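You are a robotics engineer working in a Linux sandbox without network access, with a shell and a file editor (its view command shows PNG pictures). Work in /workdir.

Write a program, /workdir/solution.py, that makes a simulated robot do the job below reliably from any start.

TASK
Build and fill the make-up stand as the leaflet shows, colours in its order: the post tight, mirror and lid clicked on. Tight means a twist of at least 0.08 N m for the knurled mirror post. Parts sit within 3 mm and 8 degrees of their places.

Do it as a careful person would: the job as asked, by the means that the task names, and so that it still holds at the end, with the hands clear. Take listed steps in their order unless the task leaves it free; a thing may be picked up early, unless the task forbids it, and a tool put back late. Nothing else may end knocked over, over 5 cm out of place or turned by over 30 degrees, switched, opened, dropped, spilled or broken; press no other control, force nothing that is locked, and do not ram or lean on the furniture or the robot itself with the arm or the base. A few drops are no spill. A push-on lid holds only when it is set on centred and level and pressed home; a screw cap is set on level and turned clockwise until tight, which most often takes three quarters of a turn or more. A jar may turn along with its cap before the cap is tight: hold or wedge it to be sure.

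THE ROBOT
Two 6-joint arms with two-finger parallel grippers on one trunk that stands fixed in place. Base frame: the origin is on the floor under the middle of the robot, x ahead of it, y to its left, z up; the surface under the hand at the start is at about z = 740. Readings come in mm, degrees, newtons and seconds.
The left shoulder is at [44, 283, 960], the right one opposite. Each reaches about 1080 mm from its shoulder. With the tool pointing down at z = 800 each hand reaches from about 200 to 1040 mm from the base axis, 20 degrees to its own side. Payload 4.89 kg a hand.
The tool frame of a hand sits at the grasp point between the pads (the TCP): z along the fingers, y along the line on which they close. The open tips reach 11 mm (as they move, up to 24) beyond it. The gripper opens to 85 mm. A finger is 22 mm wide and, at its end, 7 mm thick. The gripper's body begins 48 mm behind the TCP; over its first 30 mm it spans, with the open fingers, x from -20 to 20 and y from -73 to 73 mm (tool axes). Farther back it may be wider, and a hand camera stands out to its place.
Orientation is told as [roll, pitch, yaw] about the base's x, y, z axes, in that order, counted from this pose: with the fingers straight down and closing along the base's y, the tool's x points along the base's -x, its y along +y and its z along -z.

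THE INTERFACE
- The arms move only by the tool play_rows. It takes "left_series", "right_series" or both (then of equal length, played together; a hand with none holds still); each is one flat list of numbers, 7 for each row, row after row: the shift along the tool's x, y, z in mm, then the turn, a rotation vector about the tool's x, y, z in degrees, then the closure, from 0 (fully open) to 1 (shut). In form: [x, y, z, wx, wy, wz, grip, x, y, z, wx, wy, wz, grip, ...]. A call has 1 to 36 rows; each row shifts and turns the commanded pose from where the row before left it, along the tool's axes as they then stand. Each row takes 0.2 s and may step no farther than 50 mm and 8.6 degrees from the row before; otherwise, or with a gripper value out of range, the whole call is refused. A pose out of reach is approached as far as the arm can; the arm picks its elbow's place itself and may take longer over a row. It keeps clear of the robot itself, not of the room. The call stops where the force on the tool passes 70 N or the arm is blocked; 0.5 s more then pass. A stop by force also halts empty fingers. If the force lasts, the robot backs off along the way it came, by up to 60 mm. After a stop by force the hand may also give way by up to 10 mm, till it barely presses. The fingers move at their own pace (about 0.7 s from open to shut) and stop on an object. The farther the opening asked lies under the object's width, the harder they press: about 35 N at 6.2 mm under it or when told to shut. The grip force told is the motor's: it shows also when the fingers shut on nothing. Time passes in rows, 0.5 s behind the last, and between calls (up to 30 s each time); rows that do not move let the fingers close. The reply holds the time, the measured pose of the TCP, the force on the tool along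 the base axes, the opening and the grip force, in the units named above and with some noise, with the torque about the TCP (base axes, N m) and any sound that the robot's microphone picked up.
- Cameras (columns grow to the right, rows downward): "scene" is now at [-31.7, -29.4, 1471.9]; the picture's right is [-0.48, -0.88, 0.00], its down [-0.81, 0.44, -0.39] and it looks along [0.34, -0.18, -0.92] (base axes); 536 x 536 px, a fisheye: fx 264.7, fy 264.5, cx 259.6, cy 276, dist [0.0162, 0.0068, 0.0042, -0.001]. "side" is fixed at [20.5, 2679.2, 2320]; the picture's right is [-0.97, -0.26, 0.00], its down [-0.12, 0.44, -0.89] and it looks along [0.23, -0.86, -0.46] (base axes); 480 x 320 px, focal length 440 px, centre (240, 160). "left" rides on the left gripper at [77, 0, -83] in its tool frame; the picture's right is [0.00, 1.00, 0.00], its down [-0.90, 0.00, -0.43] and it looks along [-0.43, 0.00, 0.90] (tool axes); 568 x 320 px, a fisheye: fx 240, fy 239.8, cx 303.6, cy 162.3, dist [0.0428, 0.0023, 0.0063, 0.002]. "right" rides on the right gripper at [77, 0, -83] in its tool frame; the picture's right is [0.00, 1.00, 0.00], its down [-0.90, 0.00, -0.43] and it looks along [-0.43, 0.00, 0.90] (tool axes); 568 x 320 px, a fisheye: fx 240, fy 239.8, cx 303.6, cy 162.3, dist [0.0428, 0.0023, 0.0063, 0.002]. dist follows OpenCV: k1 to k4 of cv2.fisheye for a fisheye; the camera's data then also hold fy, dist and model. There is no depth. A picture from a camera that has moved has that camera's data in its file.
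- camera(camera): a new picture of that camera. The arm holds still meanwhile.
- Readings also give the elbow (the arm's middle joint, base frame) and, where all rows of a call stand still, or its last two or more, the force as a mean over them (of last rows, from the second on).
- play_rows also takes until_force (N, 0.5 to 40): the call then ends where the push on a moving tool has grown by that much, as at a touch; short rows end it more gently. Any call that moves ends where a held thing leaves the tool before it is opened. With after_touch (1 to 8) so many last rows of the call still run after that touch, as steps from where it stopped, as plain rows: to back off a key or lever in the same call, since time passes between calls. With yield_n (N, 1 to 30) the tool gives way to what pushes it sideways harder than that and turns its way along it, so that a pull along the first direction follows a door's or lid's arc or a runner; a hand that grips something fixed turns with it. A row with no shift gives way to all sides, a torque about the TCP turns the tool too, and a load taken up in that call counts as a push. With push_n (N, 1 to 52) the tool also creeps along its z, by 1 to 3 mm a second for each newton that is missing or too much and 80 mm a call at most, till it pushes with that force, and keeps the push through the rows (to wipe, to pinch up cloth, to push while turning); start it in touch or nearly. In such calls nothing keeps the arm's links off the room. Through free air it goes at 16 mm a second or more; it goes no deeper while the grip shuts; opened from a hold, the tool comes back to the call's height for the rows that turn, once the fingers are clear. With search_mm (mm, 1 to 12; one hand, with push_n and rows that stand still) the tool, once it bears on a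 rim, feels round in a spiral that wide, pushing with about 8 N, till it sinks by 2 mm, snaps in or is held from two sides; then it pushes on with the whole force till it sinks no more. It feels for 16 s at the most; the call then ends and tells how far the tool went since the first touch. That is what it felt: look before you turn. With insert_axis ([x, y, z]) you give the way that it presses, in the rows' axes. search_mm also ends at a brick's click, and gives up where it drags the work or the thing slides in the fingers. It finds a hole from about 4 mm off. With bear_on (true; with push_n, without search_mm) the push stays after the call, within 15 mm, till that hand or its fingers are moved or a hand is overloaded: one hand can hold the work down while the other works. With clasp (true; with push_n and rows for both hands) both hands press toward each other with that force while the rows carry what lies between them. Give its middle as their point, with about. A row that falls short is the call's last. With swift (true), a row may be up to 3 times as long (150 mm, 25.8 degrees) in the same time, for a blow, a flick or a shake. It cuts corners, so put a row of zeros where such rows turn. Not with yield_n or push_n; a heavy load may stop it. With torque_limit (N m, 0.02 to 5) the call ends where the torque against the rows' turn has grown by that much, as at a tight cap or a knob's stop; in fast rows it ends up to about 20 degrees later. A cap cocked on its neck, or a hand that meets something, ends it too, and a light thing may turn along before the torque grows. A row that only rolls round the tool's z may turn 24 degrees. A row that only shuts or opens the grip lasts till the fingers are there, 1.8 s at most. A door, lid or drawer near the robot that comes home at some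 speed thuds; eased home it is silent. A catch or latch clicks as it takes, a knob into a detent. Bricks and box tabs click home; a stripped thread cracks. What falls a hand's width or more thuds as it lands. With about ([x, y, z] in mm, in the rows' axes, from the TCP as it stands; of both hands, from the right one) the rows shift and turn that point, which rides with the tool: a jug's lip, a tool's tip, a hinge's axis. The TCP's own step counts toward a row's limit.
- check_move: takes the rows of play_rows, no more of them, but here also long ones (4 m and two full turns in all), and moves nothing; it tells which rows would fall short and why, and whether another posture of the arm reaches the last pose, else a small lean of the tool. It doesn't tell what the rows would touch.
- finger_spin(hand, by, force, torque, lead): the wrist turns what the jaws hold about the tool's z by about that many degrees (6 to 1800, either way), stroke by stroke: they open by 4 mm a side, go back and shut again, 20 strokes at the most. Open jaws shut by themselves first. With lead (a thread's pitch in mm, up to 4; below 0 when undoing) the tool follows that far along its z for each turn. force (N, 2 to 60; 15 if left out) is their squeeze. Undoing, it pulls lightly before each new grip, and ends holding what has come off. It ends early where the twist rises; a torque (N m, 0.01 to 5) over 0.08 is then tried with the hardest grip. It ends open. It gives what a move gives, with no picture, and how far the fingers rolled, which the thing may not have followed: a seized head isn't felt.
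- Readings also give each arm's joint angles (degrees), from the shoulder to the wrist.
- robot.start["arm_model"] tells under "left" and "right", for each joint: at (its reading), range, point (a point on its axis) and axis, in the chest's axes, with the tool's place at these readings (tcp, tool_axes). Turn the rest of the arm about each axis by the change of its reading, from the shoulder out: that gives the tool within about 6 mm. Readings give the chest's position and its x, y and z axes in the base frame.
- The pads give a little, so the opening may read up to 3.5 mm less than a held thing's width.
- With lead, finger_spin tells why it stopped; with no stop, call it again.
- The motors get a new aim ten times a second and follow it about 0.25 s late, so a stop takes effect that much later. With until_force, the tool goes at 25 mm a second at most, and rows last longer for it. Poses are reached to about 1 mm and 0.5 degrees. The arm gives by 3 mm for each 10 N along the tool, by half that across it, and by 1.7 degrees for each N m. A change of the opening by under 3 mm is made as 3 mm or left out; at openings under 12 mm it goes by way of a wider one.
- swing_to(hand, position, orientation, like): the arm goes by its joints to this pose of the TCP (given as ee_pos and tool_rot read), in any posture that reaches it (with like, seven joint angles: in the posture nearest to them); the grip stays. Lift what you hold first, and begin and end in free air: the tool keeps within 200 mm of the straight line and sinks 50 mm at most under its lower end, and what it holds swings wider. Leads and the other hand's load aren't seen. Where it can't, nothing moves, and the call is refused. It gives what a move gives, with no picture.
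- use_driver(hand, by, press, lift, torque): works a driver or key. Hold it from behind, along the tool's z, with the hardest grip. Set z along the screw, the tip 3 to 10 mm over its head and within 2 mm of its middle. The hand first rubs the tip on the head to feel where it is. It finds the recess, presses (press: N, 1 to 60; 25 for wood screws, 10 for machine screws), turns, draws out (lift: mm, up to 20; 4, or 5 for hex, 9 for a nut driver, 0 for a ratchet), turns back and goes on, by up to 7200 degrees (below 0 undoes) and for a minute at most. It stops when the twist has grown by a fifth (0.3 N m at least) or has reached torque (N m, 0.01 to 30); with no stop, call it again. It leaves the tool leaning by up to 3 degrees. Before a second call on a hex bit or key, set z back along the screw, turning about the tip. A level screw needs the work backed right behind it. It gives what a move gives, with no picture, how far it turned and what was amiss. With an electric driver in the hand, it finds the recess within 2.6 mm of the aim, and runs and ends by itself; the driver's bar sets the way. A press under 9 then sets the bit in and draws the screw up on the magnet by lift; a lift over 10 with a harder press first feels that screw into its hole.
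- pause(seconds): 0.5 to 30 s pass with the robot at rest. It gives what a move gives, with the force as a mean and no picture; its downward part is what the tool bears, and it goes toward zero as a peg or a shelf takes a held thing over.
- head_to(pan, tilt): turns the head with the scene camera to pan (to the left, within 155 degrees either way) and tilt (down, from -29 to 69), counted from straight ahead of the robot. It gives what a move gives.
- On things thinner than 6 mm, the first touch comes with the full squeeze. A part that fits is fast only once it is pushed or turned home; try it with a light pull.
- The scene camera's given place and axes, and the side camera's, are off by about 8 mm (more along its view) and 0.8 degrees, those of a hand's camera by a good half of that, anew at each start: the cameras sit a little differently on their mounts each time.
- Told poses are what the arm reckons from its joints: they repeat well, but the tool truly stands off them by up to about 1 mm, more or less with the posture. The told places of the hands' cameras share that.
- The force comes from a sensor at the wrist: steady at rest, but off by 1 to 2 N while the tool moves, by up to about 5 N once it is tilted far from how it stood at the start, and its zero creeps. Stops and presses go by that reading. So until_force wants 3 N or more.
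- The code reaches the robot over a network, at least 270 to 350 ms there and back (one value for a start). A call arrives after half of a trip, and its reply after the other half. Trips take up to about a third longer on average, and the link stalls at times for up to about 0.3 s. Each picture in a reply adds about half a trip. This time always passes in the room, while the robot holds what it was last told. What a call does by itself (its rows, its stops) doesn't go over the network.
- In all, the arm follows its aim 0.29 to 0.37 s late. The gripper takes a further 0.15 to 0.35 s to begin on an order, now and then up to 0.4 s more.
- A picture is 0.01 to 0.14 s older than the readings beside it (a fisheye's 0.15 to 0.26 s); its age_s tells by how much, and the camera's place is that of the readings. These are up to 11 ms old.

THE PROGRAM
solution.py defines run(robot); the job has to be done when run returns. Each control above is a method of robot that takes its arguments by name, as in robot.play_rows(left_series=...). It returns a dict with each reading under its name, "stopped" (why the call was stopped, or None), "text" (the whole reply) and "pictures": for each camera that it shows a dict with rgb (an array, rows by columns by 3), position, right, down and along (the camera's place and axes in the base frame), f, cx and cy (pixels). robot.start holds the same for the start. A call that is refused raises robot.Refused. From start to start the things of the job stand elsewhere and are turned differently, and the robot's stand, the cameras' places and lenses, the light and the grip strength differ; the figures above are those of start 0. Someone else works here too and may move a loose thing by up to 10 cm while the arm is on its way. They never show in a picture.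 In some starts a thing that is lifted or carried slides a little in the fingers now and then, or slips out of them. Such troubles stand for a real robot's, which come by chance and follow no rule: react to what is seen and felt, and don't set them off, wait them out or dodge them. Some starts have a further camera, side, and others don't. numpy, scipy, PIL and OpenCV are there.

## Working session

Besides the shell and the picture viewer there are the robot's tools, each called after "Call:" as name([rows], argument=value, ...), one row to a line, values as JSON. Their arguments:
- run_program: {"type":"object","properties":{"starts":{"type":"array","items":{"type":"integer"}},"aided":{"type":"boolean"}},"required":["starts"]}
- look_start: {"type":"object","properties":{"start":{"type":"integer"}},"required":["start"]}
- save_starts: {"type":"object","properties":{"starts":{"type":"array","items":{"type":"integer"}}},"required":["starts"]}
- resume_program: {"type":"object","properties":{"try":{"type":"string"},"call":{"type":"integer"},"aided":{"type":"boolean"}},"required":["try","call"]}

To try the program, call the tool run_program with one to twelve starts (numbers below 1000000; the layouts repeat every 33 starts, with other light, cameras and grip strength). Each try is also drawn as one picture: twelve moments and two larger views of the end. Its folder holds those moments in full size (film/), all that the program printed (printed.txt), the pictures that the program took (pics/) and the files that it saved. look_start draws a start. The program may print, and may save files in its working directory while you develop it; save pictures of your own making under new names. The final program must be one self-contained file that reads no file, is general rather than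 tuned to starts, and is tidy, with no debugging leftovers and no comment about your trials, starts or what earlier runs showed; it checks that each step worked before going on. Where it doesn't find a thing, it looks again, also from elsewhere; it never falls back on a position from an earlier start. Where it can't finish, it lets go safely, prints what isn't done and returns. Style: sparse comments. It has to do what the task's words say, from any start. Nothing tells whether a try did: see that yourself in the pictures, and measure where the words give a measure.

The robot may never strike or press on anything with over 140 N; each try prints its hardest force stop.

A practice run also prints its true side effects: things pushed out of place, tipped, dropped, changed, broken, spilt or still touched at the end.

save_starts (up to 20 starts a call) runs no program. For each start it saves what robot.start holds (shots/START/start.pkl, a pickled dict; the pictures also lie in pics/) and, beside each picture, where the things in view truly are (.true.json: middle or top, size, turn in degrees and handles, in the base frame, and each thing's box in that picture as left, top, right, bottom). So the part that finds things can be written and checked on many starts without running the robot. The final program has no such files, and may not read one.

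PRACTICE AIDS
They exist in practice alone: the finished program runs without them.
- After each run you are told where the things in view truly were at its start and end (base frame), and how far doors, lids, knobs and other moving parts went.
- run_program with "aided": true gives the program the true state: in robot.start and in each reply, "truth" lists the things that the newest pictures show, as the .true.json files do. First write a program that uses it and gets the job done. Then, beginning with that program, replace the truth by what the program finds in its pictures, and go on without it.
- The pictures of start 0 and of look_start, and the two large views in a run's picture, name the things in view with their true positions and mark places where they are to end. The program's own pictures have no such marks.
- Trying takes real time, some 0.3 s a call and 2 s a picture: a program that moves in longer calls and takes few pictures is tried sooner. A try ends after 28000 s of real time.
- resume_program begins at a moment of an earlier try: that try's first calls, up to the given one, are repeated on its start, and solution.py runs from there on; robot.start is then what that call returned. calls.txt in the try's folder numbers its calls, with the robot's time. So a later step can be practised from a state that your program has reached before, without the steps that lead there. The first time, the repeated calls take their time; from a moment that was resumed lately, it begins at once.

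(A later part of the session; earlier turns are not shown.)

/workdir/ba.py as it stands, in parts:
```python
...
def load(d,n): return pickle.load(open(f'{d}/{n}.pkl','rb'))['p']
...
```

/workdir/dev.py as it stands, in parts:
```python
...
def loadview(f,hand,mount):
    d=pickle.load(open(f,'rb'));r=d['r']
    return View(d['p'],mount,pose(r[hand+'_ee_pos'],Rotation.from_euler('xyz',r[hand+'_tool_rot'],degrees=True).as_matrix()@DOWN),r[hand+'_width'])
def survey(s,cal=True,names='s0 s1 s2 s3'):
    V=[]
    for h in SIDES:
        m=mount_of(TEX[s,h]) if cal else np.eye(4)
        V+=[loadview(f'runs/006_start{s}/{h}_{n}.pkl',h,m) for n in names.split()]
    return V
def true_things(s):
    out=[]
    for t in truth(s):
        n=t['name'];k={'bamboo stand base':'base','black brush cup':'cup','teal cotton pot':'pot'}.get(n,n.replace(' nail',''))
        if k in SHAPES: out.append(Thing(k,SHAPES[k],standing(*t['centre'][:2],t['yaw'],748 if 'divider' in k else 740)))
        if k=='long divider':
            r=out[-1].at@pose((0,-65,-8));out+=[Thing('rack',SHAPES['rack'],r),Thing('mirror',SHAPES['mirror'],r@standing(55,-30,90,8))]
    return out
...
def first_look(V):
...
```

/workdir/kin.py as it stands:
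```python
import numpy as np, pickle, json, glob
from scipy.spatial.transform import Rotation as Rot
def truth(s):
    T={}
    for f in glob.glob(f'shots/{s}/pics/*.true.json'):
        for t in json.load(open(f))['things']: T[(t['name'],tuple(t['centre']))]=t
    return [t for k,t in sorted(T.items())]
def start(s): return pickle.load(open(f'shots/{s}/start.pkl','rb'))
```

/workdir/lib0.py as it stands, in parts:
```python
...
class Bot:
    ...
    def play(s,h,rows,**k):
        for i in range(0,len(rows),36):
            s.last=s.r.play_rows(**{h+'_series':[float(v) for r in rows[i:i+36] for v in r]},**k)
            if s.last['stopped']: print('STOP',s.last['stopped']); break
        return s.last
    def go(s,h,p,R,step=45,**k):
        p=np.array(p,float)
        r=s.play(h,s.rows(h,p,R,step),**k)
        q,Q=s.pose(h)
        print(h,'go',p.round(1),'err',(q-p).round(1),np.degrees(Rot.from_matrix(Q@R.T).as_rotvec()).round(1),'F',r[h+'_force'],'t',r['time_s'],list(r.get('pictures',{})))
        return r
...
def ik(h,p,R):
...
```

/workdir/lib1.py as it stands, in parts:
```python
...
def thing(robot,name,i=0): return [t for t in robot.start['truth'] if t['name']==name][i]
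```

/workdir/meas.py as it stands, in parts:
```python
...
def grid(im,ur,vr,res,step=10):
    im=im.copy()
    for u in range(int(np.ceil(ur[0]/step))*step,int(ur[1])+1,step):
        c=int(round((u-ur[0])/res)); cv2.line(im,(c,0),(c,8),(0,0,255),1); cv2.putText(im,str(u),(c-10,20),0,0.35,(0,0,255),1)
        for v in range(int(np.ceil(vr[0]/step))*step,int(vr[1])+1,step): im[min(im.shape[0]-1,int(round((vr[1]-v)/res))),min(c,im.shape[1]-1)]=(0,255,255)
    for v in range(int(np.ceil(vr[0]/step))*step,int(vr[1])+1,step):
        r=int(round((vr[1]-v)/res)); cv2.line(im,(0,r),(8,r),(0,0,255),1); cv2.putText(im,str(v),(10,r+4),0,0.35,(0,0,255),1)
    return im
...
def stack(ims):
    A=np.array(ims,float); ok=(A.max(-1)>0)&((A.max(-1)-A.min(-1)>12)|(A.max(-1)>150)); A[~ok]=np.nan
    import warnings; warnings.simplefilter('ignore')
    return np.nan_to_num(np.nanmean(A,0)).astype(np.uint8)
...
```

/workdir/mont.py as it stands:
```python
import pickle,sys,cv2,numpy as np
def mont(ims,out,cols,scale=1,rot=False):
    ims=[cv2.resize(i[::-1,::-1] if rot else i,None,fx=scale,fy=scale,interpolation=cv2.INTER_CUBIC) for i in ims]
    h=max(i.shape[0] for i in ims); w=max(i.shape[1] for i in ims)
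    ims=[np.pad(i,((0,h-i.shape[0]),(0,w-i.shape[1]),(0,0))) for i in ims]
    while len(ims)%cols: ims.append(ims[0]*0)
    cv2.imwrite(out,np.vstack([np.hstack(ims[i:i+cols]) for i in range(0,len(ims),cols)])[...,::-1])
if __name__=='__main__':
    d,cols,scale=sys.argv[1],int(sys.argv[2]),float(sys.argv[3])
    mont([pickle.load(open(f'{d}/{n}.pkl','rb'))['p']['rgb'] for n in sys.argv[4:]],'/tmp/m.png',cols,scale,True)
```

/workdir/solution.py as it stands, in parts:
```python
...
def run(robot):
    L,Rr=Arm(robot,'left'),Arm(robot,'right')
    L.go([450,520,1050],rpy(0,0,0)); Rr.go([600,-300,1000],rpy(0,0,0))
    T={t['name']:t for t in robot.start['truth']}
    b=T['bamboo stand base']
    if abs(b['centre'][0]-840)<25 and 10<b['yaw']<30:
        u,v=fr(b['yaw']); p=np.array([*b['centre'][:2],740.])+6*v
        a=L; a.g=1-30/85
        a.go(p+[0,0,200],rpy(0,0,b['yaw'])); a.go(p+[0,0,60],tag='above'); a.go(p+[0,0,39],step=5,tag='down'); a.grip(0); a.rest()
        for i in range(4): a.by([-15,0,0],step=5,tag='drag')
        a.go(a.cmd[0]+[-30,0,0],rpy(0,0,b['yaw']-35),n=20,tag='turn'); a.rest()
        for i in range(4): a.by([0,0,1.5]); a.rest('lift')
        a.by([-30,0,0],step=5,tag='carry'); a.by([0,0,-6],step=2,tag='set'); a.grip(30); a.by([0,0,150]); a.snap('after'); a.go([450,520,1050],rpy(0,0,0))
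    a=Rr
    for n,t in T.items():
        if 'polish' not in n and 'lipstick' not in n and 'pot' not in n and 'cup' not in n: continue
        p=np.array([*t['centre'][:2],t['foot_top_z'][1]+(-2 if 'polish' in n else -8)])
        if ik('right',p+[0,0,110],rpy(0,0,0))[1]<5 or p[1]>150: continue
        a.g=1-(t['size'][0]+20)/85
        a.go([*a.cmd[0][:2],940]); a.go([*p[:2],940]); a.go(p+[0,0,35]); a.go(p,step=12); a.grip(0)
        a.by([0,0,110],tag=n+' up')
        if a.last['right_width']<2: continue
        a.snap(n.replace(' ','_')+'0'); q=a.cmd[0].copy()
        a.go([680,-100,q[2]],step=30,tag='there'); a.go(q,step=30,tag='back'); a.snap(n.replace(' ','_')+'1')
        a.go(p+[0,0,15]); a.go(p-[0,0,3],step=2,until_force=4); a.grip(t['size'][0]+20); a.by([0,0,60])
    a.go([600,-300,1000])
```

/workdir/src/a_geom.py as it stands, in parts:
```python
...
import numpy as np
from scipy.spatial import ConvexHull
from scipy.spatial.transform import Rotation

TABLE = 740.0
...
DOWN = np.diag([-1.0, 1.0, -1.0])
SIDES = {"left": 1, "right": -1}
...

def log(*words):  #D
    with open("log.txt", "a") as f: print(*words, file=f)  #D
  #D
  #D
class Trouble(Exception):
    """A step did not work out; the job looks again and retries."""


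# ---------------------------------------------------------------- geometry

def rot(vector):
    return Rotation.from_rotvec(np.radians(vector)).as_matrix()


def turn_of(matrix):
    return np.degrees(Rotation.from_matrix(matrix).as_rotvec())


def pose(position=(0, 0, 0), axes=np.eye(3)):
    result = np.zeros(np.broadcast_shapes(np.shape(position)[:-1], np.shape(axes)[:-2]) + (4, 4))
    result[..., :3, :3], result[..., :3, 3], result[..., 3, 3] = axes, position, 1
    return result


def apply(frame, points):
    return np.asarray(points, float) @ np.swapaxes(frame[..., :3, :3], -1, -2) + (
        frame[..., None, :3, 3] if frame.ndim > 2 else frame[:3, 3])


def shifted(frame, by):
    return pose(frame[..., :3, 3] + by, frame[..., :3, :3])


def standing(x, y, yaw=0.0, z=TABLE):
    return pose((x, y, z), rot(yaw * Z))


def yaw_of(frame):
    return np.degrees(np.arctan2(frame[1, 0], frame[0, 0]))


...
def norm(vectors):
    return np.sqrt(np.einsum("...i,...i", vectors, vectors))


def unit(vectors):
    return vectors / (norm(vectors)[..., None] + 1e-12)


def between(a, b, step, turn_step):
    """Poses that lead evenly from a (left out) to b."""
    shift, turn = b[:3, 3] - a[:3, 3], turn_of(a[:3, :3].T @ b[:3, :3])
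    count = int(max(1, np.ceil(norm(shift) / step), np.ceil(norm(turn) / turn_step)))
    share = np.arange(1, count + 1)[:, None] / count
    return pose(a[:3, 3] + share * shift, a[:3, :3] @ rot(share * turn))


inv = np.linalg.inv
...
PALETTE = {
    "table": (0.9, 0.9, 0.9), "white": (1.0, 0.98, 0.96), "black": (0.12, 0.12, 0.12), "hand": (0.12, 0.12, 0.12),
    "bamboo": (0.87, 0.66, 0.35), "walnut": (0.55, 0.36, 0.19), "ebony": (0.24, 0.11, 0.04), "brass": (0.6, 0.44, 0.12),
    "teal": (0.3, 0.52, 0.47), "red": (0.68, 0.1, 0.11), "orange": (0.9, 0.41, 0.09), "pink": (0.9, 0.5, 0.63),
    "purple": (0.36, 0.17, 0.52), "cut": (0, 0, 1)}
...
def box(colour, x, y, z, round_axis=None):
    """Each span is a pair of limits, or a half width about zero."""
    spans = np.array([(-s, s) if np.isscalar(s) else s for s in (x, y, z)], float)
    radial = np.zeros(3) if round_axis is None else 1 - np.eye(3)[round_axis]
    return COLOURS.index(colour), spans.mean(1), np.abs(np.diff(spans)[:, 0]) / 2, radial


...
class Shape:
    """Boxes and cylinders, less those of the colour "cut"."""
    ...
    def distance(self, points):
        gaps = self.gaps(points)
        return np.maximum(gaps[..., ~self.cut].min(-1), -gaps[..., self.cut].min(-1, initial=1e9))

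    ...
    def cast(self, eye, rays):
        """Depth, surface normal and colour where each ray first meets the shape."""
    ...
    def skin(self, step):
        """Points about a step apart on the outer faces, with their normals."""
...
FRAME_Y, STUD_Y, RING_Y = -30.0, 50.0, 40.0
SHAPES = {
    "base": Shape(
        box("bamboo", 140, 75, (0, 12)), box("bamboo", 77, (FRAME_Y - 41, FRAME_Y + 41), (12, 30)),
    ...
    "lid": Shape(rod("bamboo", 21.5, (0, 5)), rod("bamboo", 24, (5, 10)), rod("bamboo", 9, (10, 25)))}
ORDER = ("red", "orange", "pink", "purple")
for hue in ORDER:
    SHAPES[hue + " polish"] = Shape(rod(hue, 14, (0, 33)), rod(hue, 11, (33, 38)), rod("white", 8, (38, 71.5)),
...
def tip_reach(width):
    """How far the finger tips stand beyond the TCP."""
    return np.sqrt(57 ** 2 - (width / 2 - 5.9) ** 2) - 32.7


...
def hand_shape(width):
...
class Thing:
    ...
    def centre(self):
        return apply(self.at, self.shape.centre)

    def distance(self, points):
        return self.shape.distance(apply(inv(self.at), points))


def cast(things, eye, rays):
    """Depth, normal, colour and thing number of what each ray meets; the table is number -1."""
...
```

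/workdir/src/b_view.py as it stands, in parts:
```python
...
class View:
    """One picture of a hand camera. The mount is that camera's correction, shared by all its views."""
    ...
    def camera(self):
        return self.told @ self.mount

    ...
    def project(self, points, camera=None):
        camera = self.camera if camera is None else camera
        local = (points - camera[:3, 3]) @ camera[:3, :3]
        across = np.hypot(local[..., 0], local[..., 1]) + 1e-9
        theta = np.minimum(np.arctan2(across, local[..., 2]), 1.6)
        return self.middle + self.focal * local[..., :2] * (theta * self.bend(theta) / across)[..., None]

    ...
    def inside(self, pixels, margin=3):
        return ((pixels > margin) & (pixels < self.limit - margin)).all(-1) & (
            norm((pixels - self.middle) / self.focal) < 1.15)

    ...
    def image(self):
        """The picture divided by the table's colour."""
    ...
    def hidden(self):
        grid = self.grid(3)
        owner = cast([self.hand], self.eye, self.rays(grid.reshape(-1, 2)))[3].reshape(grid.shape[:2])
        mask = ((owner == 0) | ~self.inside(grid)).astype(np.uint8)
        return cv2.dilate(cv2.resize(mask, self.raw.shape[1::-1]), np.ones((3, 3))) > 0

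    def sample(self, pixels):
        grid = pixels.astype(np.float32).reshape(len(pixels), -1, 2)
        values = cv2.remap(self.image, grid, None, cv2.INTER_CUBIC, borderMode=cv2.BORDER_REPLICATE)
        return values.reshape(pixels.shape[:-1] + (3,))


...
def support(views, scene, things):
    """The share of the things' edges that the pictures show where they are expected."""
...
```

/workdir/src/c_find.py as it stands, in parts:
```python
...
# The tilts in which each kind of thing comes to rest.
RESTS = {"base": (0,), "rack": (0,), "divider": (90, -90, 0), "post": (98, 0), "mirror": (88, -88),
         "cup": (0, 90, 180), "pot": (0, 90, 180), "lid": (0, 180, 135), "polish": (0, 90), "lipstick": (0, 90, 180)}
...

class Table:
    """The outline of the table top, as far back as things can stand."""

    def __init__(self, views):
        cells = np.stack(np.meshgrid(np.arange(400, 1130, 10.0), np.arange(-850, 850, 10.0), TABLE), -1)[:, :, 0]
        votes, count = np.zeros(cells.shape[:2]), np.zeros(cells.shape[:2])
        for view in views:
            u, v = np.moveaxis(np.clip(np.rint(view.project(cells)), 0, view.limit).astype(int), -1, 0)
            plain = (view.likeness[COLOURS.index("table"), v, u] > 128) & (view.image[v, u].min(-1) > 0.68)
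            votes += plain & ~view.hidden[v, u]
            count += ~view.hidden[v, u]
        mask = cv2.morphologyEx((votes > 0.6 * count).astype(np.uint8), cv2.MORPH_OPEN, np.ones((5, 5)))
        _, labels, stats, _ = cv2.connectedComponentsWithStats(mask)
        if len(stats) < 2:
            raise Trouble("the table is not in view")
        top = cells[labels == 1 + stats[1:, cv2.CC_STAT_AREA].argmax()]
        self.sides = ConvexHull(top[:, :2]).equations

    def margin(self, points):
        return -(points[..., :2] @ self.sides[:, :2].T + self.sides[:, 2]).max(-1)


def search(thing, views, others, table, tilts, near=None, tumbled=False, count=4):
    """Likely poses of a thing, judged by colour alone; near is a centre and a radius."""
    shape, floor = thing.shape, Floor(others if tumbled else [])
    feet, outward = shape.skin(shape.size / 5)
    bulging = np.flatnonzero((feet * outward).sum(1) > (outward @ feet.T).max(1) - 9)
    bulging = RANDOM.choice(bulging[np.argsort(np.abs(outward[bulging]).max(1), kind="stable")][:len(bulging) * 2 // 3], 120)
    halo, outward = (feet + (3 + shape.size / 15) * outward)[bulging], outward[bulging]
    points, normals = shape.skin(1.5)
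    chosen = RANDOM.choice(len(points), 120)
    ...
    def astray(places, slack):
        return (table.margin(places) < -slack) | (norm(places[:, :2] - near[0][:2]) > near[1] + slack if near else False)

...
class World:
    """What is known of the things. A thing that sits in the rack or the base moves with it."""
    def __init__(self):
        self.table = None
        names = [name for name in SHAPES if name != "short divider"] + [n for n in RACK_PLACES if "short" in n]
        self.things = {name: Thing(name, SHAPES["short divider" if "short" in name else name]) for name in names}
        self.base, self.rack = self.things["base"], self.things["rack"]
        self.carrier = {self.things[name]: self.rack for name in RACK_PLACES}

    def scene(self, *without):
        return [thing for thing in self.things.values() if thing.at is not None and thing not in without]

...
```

View /tmp/m.png

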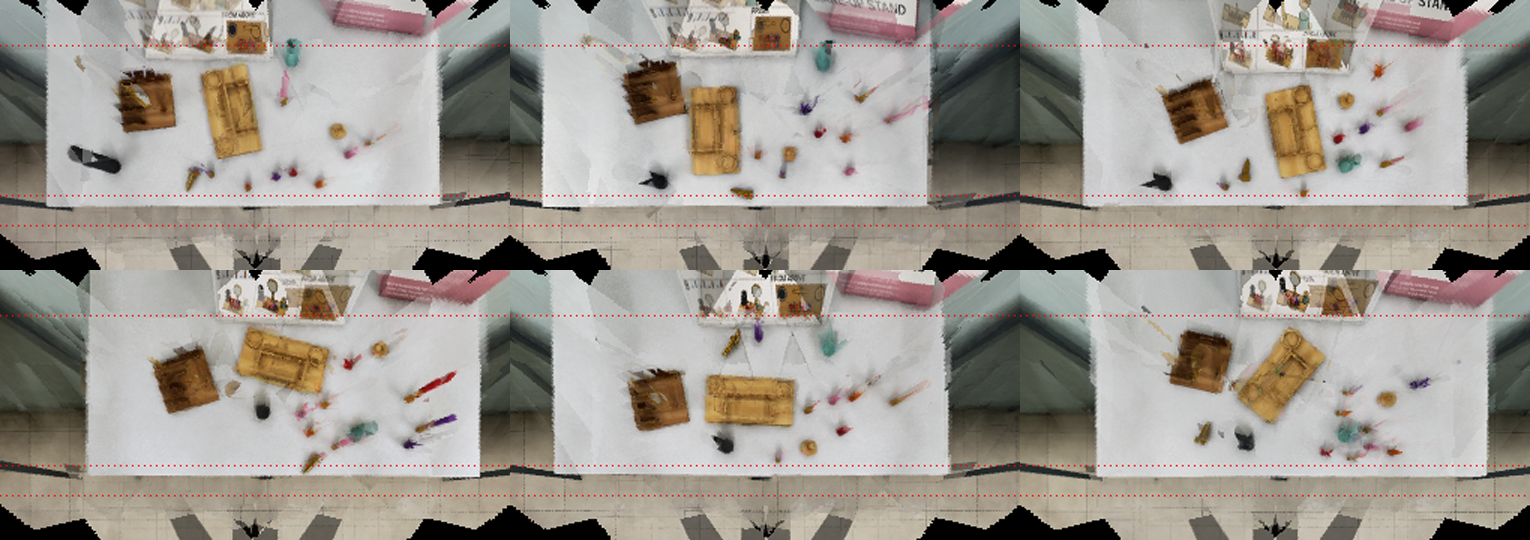

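```bash
cd /workdir && python - <<'E'
from dev import *
from scipy.optimize import minimize
from meas import grid
ims=[]
for s,x0,y0 in ((3,1060,110),(4,1010,-20),(9,1070,10)):
    P,ml,mr=pickle.load(open(f'/tmp/w{s}.pkl','rb'))
    V=survey(s,False)
    for v in V[:4]: v.mount=ml
    for v in V[4:]: v.mount=mr
    def rect(x,ur,vr,res):
        F=pose((x[0],y0,740),rot(x[2]*Z)@rot(x[1]*Y));U,Wv=np.meshgrid(np.arange(ur[0],ur[1]+1e-6,res),np.arange(vr[1],vr[0]-1e-6,-res))
        Pn=apply(F,np.stack([0*U,-U,Wv],-1));out=[]
        for view in V:
            uv=view.project(Pn);u,v=np.moveaxis(np.clip(np.rint(uv),0,view.limit).astype(int),-1,0)
            out.append(np.where(view.hidden[v,u][...,None],np.nan,view.sample(uv)))
        return np.array(out)
    def cost(x):
        A=rect(x,(-190,190),(10,200),3);A=A-np.nanmean(A,(1,2),keepdims=True);n=(~np.isnan(A)).sum(0);return np.nansum((A-np.nanmean(A,0))**2)/np.maximum(n-1,0).sum()
    import warnings;warnings.simplefilter('ignore')
    best=min(((cost((a,t,0)),(a,t,0)) for a in range(x0-20,x0+21,10) for t in (10,15,20,25,30)))
    r=minimize(cost,best[1],method='Nelder-Mead',options=dict(initial_simplex=np.array(best[1])+np.r_[np.zeros((1,3)),np.diag([5,3,3.])],xatol=.2));print(s,r.x,r.fun)
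    A=rect(r.x,(-250,250),(-20,320),.8);ims.append(grid(np.clip(np.nan_to_num(np.nanmedian(A,0))*200,0,255).astype(np.uint8),(-250,250),(-20,320),.8,50))
    if s==3:
        A=rect(r.x,(60,240),(-10,110),.25);big=grid(np.clip(np.nan_to_num(np.nanmedian(A[[1,2,5,6]],0))*200,0,255).astype(np.uint8),(60,240),(-10,110),.25,10)
mont(ims+[big],'/tmp/m.png',2,1)
E
```

```text
3 [1060.25   29.83    0.43] 0.01588174816718965
4 [1011.03   27.1    -2.79] 0.010847498767419349
9 [1056.71   29.42    0.31] 0.020249775175400348
```

View /tmp/m.png

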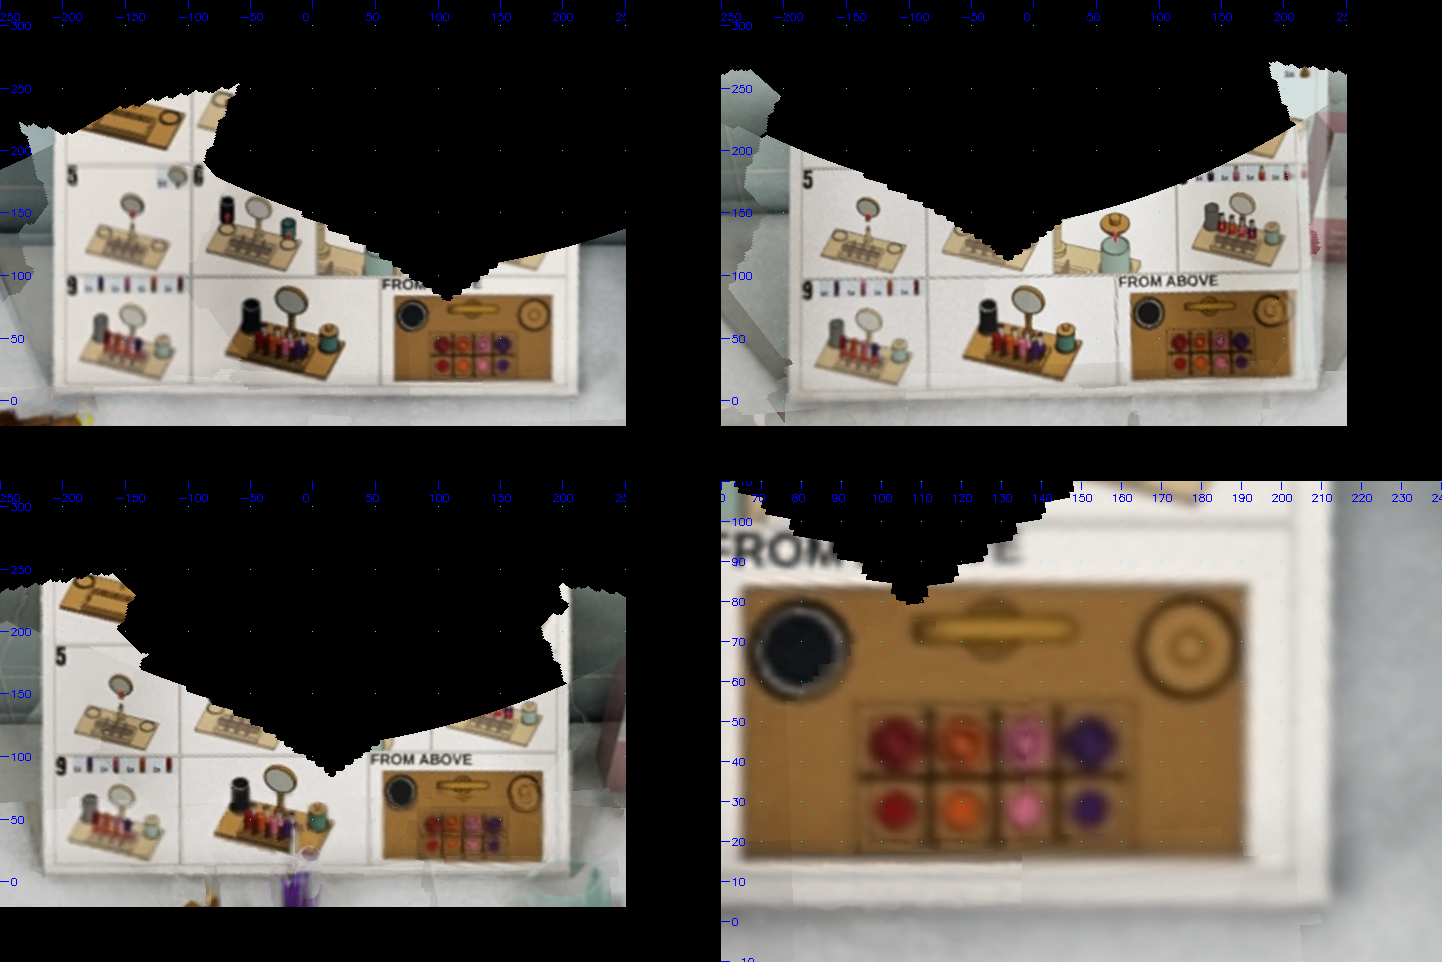

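```bash
cd /workdir && python - <<'E'
s=open('src/c_find.py').read()
a=s.index('class Table:');b=s.index('def search(')
s=s[:a]+'''class Table:
    """The part of the table top on which things can stand."""
    BACK = 1110

    def __init__(self, views):
        xs, ys = np.arange(400, 950, 5.0), np.arange(-900, 900, 5.0)
        cells = np.stack(np.meshgrid(xs, ys, TABLE, indexing="ij"), -1)[:, :, 0]
        votes, count = np.zeros(cells.shape[:2]), np.full(cells.shape[:2], 0.01)
        for view in views:
            pixels = view.project(cells)
            u, v = np.moveaxis(np.clip(np.rint(pixels), 0, view.limit).astype(int), -1, 0)
            rgb = view.sample(pixels)
            votes += (np.ptp(rgb, axis=-1) < 0.07) * np.minimum(rgb.min(-1), 1) ** 2 * ~view.hidden[v, u]
            count += ~view.hidden[v, u]

        def rise(profile):
            return np.convolve(np.pad(profile, 8, "edge"), np.repeat([1, -1], 8), "valid")[:-1]
        plain = votes / count
        self.front = xs[rise(plain[:, np.abs(ys) < 450].mean(1))[:60].argmax()]
        across = rise(plain[xs > self.front + 20].mean(0))
        self.right, self.left = ys[(across * (ys < -400)).argmax()], ys[(across * (ys > 400)).argmin()]

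    def margin(self, points):
        x, y = points[..., 0], points[..., 1]
        return np.min([x - self.front, self.BACK - x, y - self.right, self.left - y], 0)


'''+s[b:]
s=s.replace('RESTS = {"base": (0,),','RESTS = {"plan": (60,), "base": (0,),')
s=s.replace("        return (table.margin(places) < -slack) |","        return (table.margin(places) < -slack - 90 * (thing.name == \"plan\")) |")
s+='''
    def read_leaflet(self, views):
        """Reads the colour order of both rows off the leaflet's plan, and notes where the leaflet stands."""
        plan, orders = self.things["plan"], {}
        for row, y in ROWS.items():
            spots = apply(plan.at, [(PLAN_SCALE * x, 47 + PLAN_SCALE * y, 0) for x in COLUMNS])
            seen = np.zeros((4, 3))
            for view in views:
                pixels = view.project(spots)
                clear = view.inside(pixels) & (cast(self.scene() + [view.hand], view.eye, unit(spots - view.eye))[0]
                                               > norm(spots - view.eye) - 5)
                seen += unit(view.sample(pixels)) * (clear / norm(spots - view.eye) ** 4)[:, None]
            misfit = {order: norm(unit(seen) - unit(np.array([PALETTE[hue] for hue in order]))).sum()
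                      for order in itertools.permutations(HUES)}
            orders[row] = min(misfit, key=misfit.get)
            log("leaflet", row, orders[row], np.sort(list(misfit.values()))[:2].round(2))  #D
            if misfit[orders[row]] > 0.8:
                raise Trouble("the leaflet can't be read")
        self.fixtures = [Thing("leaflet", LEAFLET, plan.at), Thing("carton", CARTON, standing(Table.BACK + 5, 0))]
        return orders
'''
s=s.replace("        self.table = None\n","        self.table, self.fixtures = None, []\n")
open('src/c_find.py','w').write(s)
s=open('src/a_geom.py').read()
s=s.replace("from scipy.spatial import ConvexHull\n","")
s=s.replace('''ORDER = ("red", "orange", "pink", "purple")
for hue in ORDER:''','''HUES = ("red", "orange", "pink", "purple")
for hue in HUES:''')
s=s.replace('''SHAPES = {
''','''COLUMNS, ROWS = (-54, -18, 18, 54), {"polish": FRAME_Y + 18, "lipstick": FRAME_Y - 18}
PLAN_SCALE = 127 / 280
LEAFLET, CARTON = Shape(box("white", (-340, 90), (0, 330), (-20, 0))), Shape(box("pink", (0, 150), 700, (0, 200)))
SHAPES = {
    "plan": Shape(box("white", 70, (0, 84), (-1, -0.2)), box("bamboo", 63.5, (13, 81), (-0.2, 0))),
''')
open('src/a_geom.py','w').write(s)
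E
cat > t1.py <<'E'
import dev
from dev import *
dev.log=lambda *a:print(*a) if 'leaflet' in a or 'plan' in a else 0
for s in (1,3,4,7,9,13):
    T={t.name:t for t in true_things(s)};V=survey(s,False);t0=time.time()
    W,R=first_look(V)
    print(s,round(time.time()-t0),' '.join(f"{n[:3]}{n.split()[-1][:1]}:{r:.2f}/{norm((W.things[n].at-T[n].at)[:3,3]) if n in T else 0:.0f}" for n,r in R.items()),W.table.__dict__.values(),round(yaw_of(W.things['plan'].at)))
    pickle.dump(({n:t.at for n,t in W.things.items()},V[0].mount,V[-1].mount),open(f'/tmp/w{s}.pkl','wb'))
    W.read_leaflet(V)
E
python t1.py 2>&1 | sed 's/np.float64//g'
```

```text
Traceback (most recent call last):
  File "/workdir/t1.py", line 6, in <module>
    W,R=first_look(V)
        ~~~~~~~~~~^^^
  File "/workdir/dev.py", line 39, in first_look
    R[t.name]=W.locate(t,V);W.calibrate(V,(8,5,3,2))
              ~~~~~~~~^^^^^
  File "<string>", line 671, in locate
  File "/workdir/t1.py", line 3, in <lambda>
    dev.log=lambda *a:print(*a) if 'leaflet' in a or 'plan' in a else 0
                                   ^^^^^^^^^^^^^^
ValueError: The truth value of an array with more than one element is ambiguous. Use a.any() or a.all()
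```

```bash
cd /workdir && sed -i "s/if 'leaflet' in a or 'plan' in a else/if a[0]=='leaflet' or a[1]=='plan' else/" t1.py; python t1.py 2>&1 | sed 's/np.float64//g'
```

```text
locate plan [0.73, 0.71, 0.71, 0.68] [0.06, 0.04, 0.04, 0.05] [ 861. -317.  740.]
1 10 basb:0.51/1 racr:0.63/2 plap:0.06/0 posp:0.56/0 cupc:0.77/2 potp:0.62/4 lidl:0.79/0 redp:0.59/2 redl:0.70/0 orap:0.60/2 oral:0.56/2 pinp:0.53/2 pinl:0.72/2 purp:0.60/2 purl:0.73/1 dict_values([(570.0), (-610.0), (700.0)]) 43
leaflet polish ('pink', 'purple', 'orange', 'red') [1.95 1.95]
Traceback (most recent call last):
  File "/workdir/t1.py", line 9, in <module>
    W.read_leaflet(V)
    ~~~~~~~~~~~~~~^^^
  File "<string>", line 694, in read_leaflet
dev.Trouble: the leaflet can't be read
```

```bash
cd /workdir && python - <<'E'
s=open('src/c_find.py').read()
s=s.replace('RESTS = {"plan": (60,), "base": (0,),','RESTS = {"base": (0,),').replace(' - 90 * (thing.name == "plan")','')
s=s.replace('''        plan, orders = self.things["plan"], {}
''','''        places = np.stack(np.meshgrid(np.arange(930, 1200, 6), np.arange(-500, 400, 6), TABLE), -1).reshape(-1, 3)
        poses = pose(places, rot(-90 * Z) @ rot(60 * X))
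        marks = [(x, y, 0) for x in (-56, -30, 0, 30, 56) for y in (20, 47, 74)]
        marks += [(x, y, 0) for x in (-70, 70) for y in (25, 47, 70)] + [(x, y, 0) for x in (-40, 0, 40) for y in (6, 88)]
        marks, brown, count = apply(poses, marks), 0, 0.5
        for view in views:
            u, v = np.moveaxis(np.clip(np.rint(view.project(marks)), 0, view.limit).astype(int), -1, 0)
            count = count + ~view.hidden[v, u]
            brown = brown + np.clip(view.image[..., 0] - view.image[..., 2], 0, 0.3)[v, u] * ~view.hidden[v, u]
        contrast = (brown / count) @ np.repeat([1 / 15, -1 / 12], [15, 12])
        plan, orders = Thing("plan", PLAN, poses[contrast.argmax()]), {}
        fit(views, self.scene() + [plan], [([plan], pose(plan.centre), (20, 20, 2, 0.1, 1, 5))], (6, 4, 2, 2))
        log("leaflet", contrast.max(), plan.at[:3, 3].round(), round(yaw_of(plan.at)), support(views, self.scene() + [plan], [plan]))  #D
''')
open('src/c_find.py','w').write(s)
s=open('src/a_geom.py').read()
s=s.replace('''    "plan": Shape(box("white", 70, (0, 84), (-1, -0.2)), box("bamboo", 63.5, (13, 81), (-0.2, 0))),
''','').replace("PLAN_SCALE = 127 / 280\n",'PLAN, PLAN_SCALE = Shape(box("bamboo", 63.5, (13, 81), (-0.2, 0))), 127 / 280\n')
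open('src/a_geom.py','w').write(s)
E
python t1.py 2>&1 | sed 's/np.float64//g' | cut -c1-260
```

```text
Traceback (most recent call last):
  File "/workdir/t1.py", line 7, in <module>
    print(s,round(time.time()-t0),' '.join(f"{n[:3]}{n.split()[-1][:1]}:{r:.2f}/{norm((W.things[n].at-T[n].at)[:3,3]) if n in T else 0:.0f}" for n,r in R.items()),W.table.__dict__.values(),round(yaw_of(W.things['plan'].at)))
                                                                                                                                                                                                          ~~~~~~~~^^^^^^^^
KeyError: 'plan'
```

```bash
cd /workdir && sed -i "s/,round(yaw_of(W.things\['plan'\].at)))/)/; s/^    print(s,round(time.time()-t0),.*/    print(s,round(time.time()-t0),round(min(R.values()),2),max(round(norm((W.things[n].at-T[n].at)[:3,3]),1) for n in R if n in T),*W.table.__dict__.values())/" t1.py; python t1.py 2>&1 | sed 's/np.float64//g' | cut -c1-260
```

```text
1 9 0.51 4.3 570.0 -610.0 700.0
leaflet 0.18590918457697309 [1051.   31.  741.] -90 0.8567794977353734
leaflet polish ('red', 'orange', 'pink', 'purple') [0.47 0.71]
leaflet lipstick ('red', 'orange', 'pink', 'purple') [0.25 0.63]
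3 9 0.31 2.7 565.0 -540.0 745.0
leaflet 0.18539451454682324 [1064.  -18.  741.] -89 0.9133652344040667
leaflet polish ('red', 'orange', 'pink', 'purple') [0.41 0.66]
leaflet lipstick ('red', 'orange', 'pink', 'purple') [0.21 0.63]
4 9 0.5 1.7 570.0 -635.0 645.0
leaflet 0.1975418351945423 [1007. -163.  743.] -92 0.8919929988097378
leaflet polish ('red', 'orange', 'pink', 'purple') [0.43 0.68]
leaflet lipstick ('red', 'orange', 'pink', 'purple') [0.25 0.65]
7 9 0.43 1.7 570.0 -745.0 565.0
leaflet 0.1912259157199078 [1067. -208.  742.] -92 0.855002900201343
leaflet polish ('red', 'orange', 'pink', 'purple') [0.44 0.69]
leaflet lipstick ('red', 'orange', 'pink', 'purple') [0.38 0.76]
9 9 0.47 2.2 570.0 -605.0 710.0
leaflet 0.16662940505005067 [1063. -110.  743.] -90 0.6975373952732061
leaflet polish ('red', 'orange', 'pink', 'purple') [0.46 0.71]
leaflet lipstick ('red', 'orange', 'pink', 'purple') [0.32 0.67]
13 9 0.34 1.5 565.0 -705.0 600.0
leaflet 0.17647209956532434 [1068. -213.  743.] -92 0.9236194932619982
leaflet polish ('red', 'orange', 'pink', 'purple') [0.49 0.72]
leaflet lipstick ('red', 'orange', 'pink', 'purple') [0.27 0.66]
```

```bash
cd /workdir
cat > src/d_arm.py <<'E'


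# ---------------------------------------------------------------- arms

LIMITS = np.array([(-170, 170), (-95, 112), (2, 164), (-66, 273), (15, 165), (-171, 171)])


def tool_pose(position, yaw=0.0, pitch=0.0):
    return pose(position, rot(yaw * Z) @ rot(pitch * Y) @ DOWN)


@functools.cache
def hand_points(width):
    """Points on the gripper, each with the radius that it stands for."""
    shape, tip = hand_shape(width), tip_reach(width)
    fine, coarse = shape.skin(4)[0], shape.skin(14)[0]
    fine, coarse = fine[fine[:, 2] > tip - 25], coarse[coarse[:, 2] <= tip - 25]
    return np.vstack([fine, coarse]), np.r_[np.zeros(len(fine)), np.minimum((tip - 25 - coarse[:, 2]) / 6 + 1, 7)]


def clearance(points, radii, things, cap=25.0):
    """For each set of points, its least distance from the table and the things."""
    least = np.minimum((points[..., 2] - radii).min(-1) - TABLE, cap)
    sets, numbers = np.nonzero(points[..., 2] - radii < TABLE + 330)
    points, radii = points[sets, numbers], np.broadcast_to(radii, points.shape[:2])[sets, numbers]
    for thing in things:
        half = np.abs(thing.at[:3, :3]) @ (thing.shape.high - thing.shape.low) / 2 + cap
        near = np.flatnonzero(np.abs(points[:, 1] - thing.centre[1]) < half[1] + radii)
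        near = near[(np.abs(points[near] - thing.centre) < half + radii[near, None]).all(1)]
        for chunk in np.array_split(near, len(near) // 20000 + 1):
            np.minimum.at(least, sets[chunk], thing.distance(points[chunk]) - radii[chunk])
    return least


class Arm:
    def __init__(self, robot, side, world):
        self.robot, self.side, self.world, self.reading = robot, side, world, robot.start
        self.shoulder = np.array([60, 420 * SIDES[side], 960])
        self.aim, self.opening, self.mount = self.at, min(85.0, self.width), np.eye(4)
        self.rest = tool_pose((450, 520 * SIDES[side], 1050))
        self.held = self.grasp = self.other = None

    @property
    def at(self):
        turn = Rotation.from_euler("xyz", self.reading[self.side + "_tool_rot"], degrees=True)
        return pose(self.reading[self.side + "_ee_pos"], turn.as_matrix() @ DOWN)

    @property
    def width(self):
        return float(np.clip(self.reading[self.side + "_width"], 0, 85))

    @property
    def force(self):
        return np.array(self.reading[self.side + "_force"])

    def posture(self, tools):
        """Joint angles, the reach to spare, and points along the wrist and forearm."""
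        s, wrist = SIDES[self.side], tools[:, :3, 3] - 242 * tools[:, :3, 2] - self.shoulder
        heading = np.arctan2(wrist[:, 1], wrist[:, 0]) + s * np.arcsin(np.minimum(134 / norm(wrist[:, :2]), 1))
        plane = rot(np.degrees(heading)[:, None] * Z)
        local = np.swapaxes(plane, 1, 2) @ tools[:, :3, :3] @ np.array([[-1, 0, 0], [0, 0, -s], [0, -s, 0]])
        lean, roll = np.arctan2(s * local[:, 0, 1], s * local[:, 2, 1]), np.arctan2(s * local[:, 1, 0], -s * local[:, 1, 2])
        out, across = plane[:, :, 0], plane[:, :, 1]
        knuckle = wrist - 100 * (np.cos(lean)[:, None] * out - np.sin(lean)[:, None] * Z)
        x, z = (knuckle * out).sum(1), knuckle[:, 2]
        bend = np.arccos(np.clip((x * x + z * z - 425 ** 2 - 392 ** 2) / (2 * 425 * 392), -1, 1))
        lift = np.arctan2(x, z) - np.arctan2(392 * np.sin(bend), 425 + 392 * np.cos(bend))
        joints = np.degrees(np.c_[heading, lift, bend, lift + bend - lean, np.arccos(np.clip(local[:, 1, 1], -1, 1)), roll])
        end, elbow = x[:, None] * out + z[:, None] * Z, 425 * (np.sin(lift)[:, None] * out + np.cos(lift)[:, None] * Z)
        links = [wrist + 70 * tools[:, :3, 2], wrist, knuckle, knuckle + 30 * s * -across, (knuckle + end) / 2]
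        links += [end + share * (elbow - end) for share in (0, 0.2, 0.4, 0.7)]
        spare = np.where(((joints > LIMITS[:, 0]) & (joints < LIMITS[:, 1])).all(1), 817 - np.hypot(x, z), -99)
        return joints, spare, np.stack(links, 1) + self.shoulder

    def spare(self, tools):
        return self.posture(tools.reshape(-1, 4, 4))[1].reshape(tools.shape[:-2])

    def body(self, tools, width):
        points, radii = hand_points(round(width))
        links = self.posture(tools)[2]
        return np.hstack([apply(tools, points), links]), np.r_[radii, np.full(links.shape[1], 62.0)]

    def room(self, tools, width, things):
        flat = tools.reshape(-1, 4, 4)
        rooms = [clearance(*self.body(flat[i:i + 200], width), things) for i in range(0, len(flat), 200)]
        return np.concatenate(rooms or [[]]).reshape(tools.shape[:-2])

    def obstacles(self, *without):
        return self.world.scene(self.held, *without) + self.world.fixtures

    def call(self, control, **arguments):
        try:
            self.reading = getattr(self.robot, control)(**arguments)
        except self.robot.Refused as refusal:
            raise Trouble(f"{control} was refused: {refusal}") from None
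        if self.reading["stopped"] or control == "finger_spin" or "push_n" in arguments:
            self.aim = self.at
        if self.reading["stopped"] or "heard" in self.reading["text"] or control == "finger_spin" or "push_n" in arguments: log("  ", self.side, self.reading["time_s"], self.at[:3, 3], self.force, self.width, [l[:400] for l in self.reading["text"].split("\n") if not l.startswith(("left", "right", "chest", "head ", "time_s", "truth")) and "as much as was asked" not in l])  #D
        if self.held:
            self.held.at = self.at @ inv(self.grasp)
            if "left the tool" in (self.reading["stopped"] or "") or self.width < 1.5:
                thing, self.held = self.held, None
                raise Lost(thing, "slipped out of the fingers")
        return self.reading["stopped"]

    def play(self, tools, **options):
        """Runs through the poses, a row each, and tells whether it was stopped."""
        for i in range(0, len(tools), 36):
            chunk = tools[i:i + 36]
            steps = inv(np.array([self.aim, *chunk[:-1]])) @ chunk
            rows = np.c_[steps[:, :3, 3], turn_of(steps[:, :3, :3]), np.full(len(steps), 1 - self.opening / 85)]
            self.aim = chunk[-1]
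            if self.call("play_rows", **{self.side + "_series": rows.ravel().tolist()}, **options):
                if "until_force" in options:
                    self.aim[:3, :3] = chunk[-1][:3, :3] if norm(turn_of(steps[0, :3, :3])) < 0.01 else self.aim[:3, :3]
                return True
        return False

    def go(self, tool, step=40, turn_step=8, **options):
        return self.play(between(self.aim, tool, step, turn_step), **options)

    def follow(self, tools):
        if self.play(tools) or norm(self.at[:3, 3] - self.aim[:3, 3]) > 5 or norm(turn_of(self.at[:3, :3].T @ self.aim[:3, :3])) > 2.5:
            log("short", self.side, self.aim[:3, 3], self.at[:3, 3], self.reading["stopped"])  #D
            self.aim = self.at
            raise Trouble(f"the {self.side} arm fell short")

    def grip(self, opening):
        self.opening = float(np.clip(opening, 0, 85))
        self.play(self.aim[None].copy())

    def release(self, opening):
        self.held = None
        self.grip(opening)

    def path_room(self, tools):
        room = self.room(tools, max(self.width, self.opening), self.obstacles())
        if self.held:
            points = self.held.shape.skin(5)[0]
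            room = np.minimum(room, clearance(apply(tools @ inv(self.grasp), points), np.zeros(len(points)), self.obstacles()))
        return room

    def route(self, target):
        """The lowest clear way to a pose: up, across and down."""
        start, step = self.aim, 25 if self.held else 45
        ends = self.path_room(np.array([start, target]))
        turn = turn_of(target[:3, :3] @ start[:3, :3].T)[2]
        for margin, rise in itertools.product((12, 4), (None, 0, 15, 30, 50, 75, 100, 140, 190)):
            corners = [start, target]
            if rise is not None:
                height = max(start[2, 3], target[2, 3]) + rise
                corners = [self.within_reach(shifted(end, (height - end[2, 3]) * Z)) for end in corners]
            for spin in (turn, turn - 360 * np.sign(turn)):
                unspun = pose(corners[1][:3, 3], rot(-spin * Z) @ corners[1][:3, :3])
                count = max(len(between(corners[0], unspun, step, 5.5)), int(abs(spin) / 6) + 1)
                share = np.arange(1, count + 1)[:, None] / count
                across = pose(corners[0][:3, 3] + share * (unspun - corners[0])[:3, 3], rot(share * spin * Z) @ corners[0][:3, :3]
                              @ rot(share * turn_of(corners[0][:3, :3].T @ unspun[:3, :3])))
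                tools = np.concatenate([between(start, corners[0], 25, 8)[:None if norm((start - corners[0])[:3, 3]) > 0.1 else 0], across,
                                        between(corners[1], target, 20, 8)[:None if norm((target - corners[1])[:3, 3]) > 0.1 else 0]])
                joints, spare, _ = self.posture(np.concatenate([start[None], tools]))
                if spare[2:].min(initial=9) > 1 and np.abs(np.diff(joints[:, 5])).max() < 90:
                    dense = np.concatenate([between(a, b, 14, 8) for a, b in zip([start, *tools], tools)])
                    need = np.min([np.full(len(dense), margin)] + [
                        room - 1.5 + 0.3 * np.maximum(norm((dense - end)[:, :2, 3]) - 5, 0)
                        for room, end in zip(ends, (start, target))], 0)
                    if (self.path_room(dense) >= need).all():
                        return tools
                    break
        raise Trouble(f"the {self.side} arm finds no clear way")

    def within_reach(self, tool):
        inward = unit((self.shoulder - tool[:3, 3]) * (1, 1, 0))
        options = shifted(tool, np.arange(0, 120, 4)[:, None] * inward)
        return options[np.argmax(self.spare(options) > 3)]

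    def move(self, target):
        if norm((self.other.aim - self.other.rest)[:3, 3]) > 20 and not self.other.held:
            self.other.follow(self.other.route(self.other.rest))
        self.follow(self.route(target))

    def look(self):
        self.play(self.aim[None].copy())
        view = View(self.robot.camera(camera=self.side)["pictures"][self.side], self.mount, self.at, self.width)
        keep(view, self)  #D
        return view
E
python - <<'E'
s=open('/workdir/src/a_geom.py').read()
s=s.replace('''retries."""
''','''retries."""


class Lost(Trouble):
    def __init__(self, thing, how):
        super().__init__(f"the {thing.name} {how}")
        self.thing = thing
''',1)
s=s.replace('''class Trouble(''','''KEPT = []  #D
def keep(view, arm):  #D
    import pickle  #D
    KEPT.append(dict(side=arm.side, jpg=cv2.imencode(".jpg", view.raw, [1, 97])[1], told=view.told, mount=view.mount.copy(), tool=view.hand.at, width=arm.width, things={n: t.at for n, t in arm.world.things.items()}, lens=(view.focal, view.middle, view.dist)))  #D
    with open("looks.pkl", "ab") as f: pickle.dump(KEPT.pop(), f)  #D
    KEPT.append(0); log("  look", len(KEPT) - 1, arm.side, arm.reading["time_s"], view.hand.at[:3, 3])  #D
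class Trouble(''',1)
s=s.replace("def log(*words):  #D","np.set_printoptions(precision=2, suppress=True, linewidth=200, legacy=\"1.25\")  #D\ndef log(*words):  #D")
open('/workdir/src/a_geom.py','w').write(s)
E
python - <<'E'
from dev import *
import lib0
class R: start=pickle.load(open('shots/0/start.pkl','rb'))
for side in SIDES:
    a=Arm(R,side,World());T=pose((800,100,800),rot((20,-25,70))@DOWN)
    j,sp,l=a.posture(T[None]);print(j,sp,lib0.ik(side,T[:3,3],T[:3,:3]));j,sp,l=a.posture(a.at[None]);print(j,l[0,-4]+(l[0,-1]-l[0,-4])/.7,R.start[side+'_elbow'])
print(len(hand_points(30)[0]))
E
```

```text
[[-22.4   58.98  55.51 110.51 119.76  95.19]] [93.84] (array([ 22.4 ,  58.98,  55.51, 110.51, 119.76,  95.19]), 93.84465393690243)
[[-6.51 10.4  86.31 96.71 90.    6.51]] [ 136.23  411.3  1378.02] [135.0, 404.1, 1378.0]
[[ 20.21  60.07  59.66 138.34  66.04 -47.54]] [108.04] (array([ 20.21,  60.07,  59.66, 138.34,  66.04, -47.54]), 108.04482739708146)
[[  4.17  18.43  88.67 107.1   90.     4.27]] [ 194.03 -410.24 1363.19] [192.9, -402.9, 1362.9]
764
```

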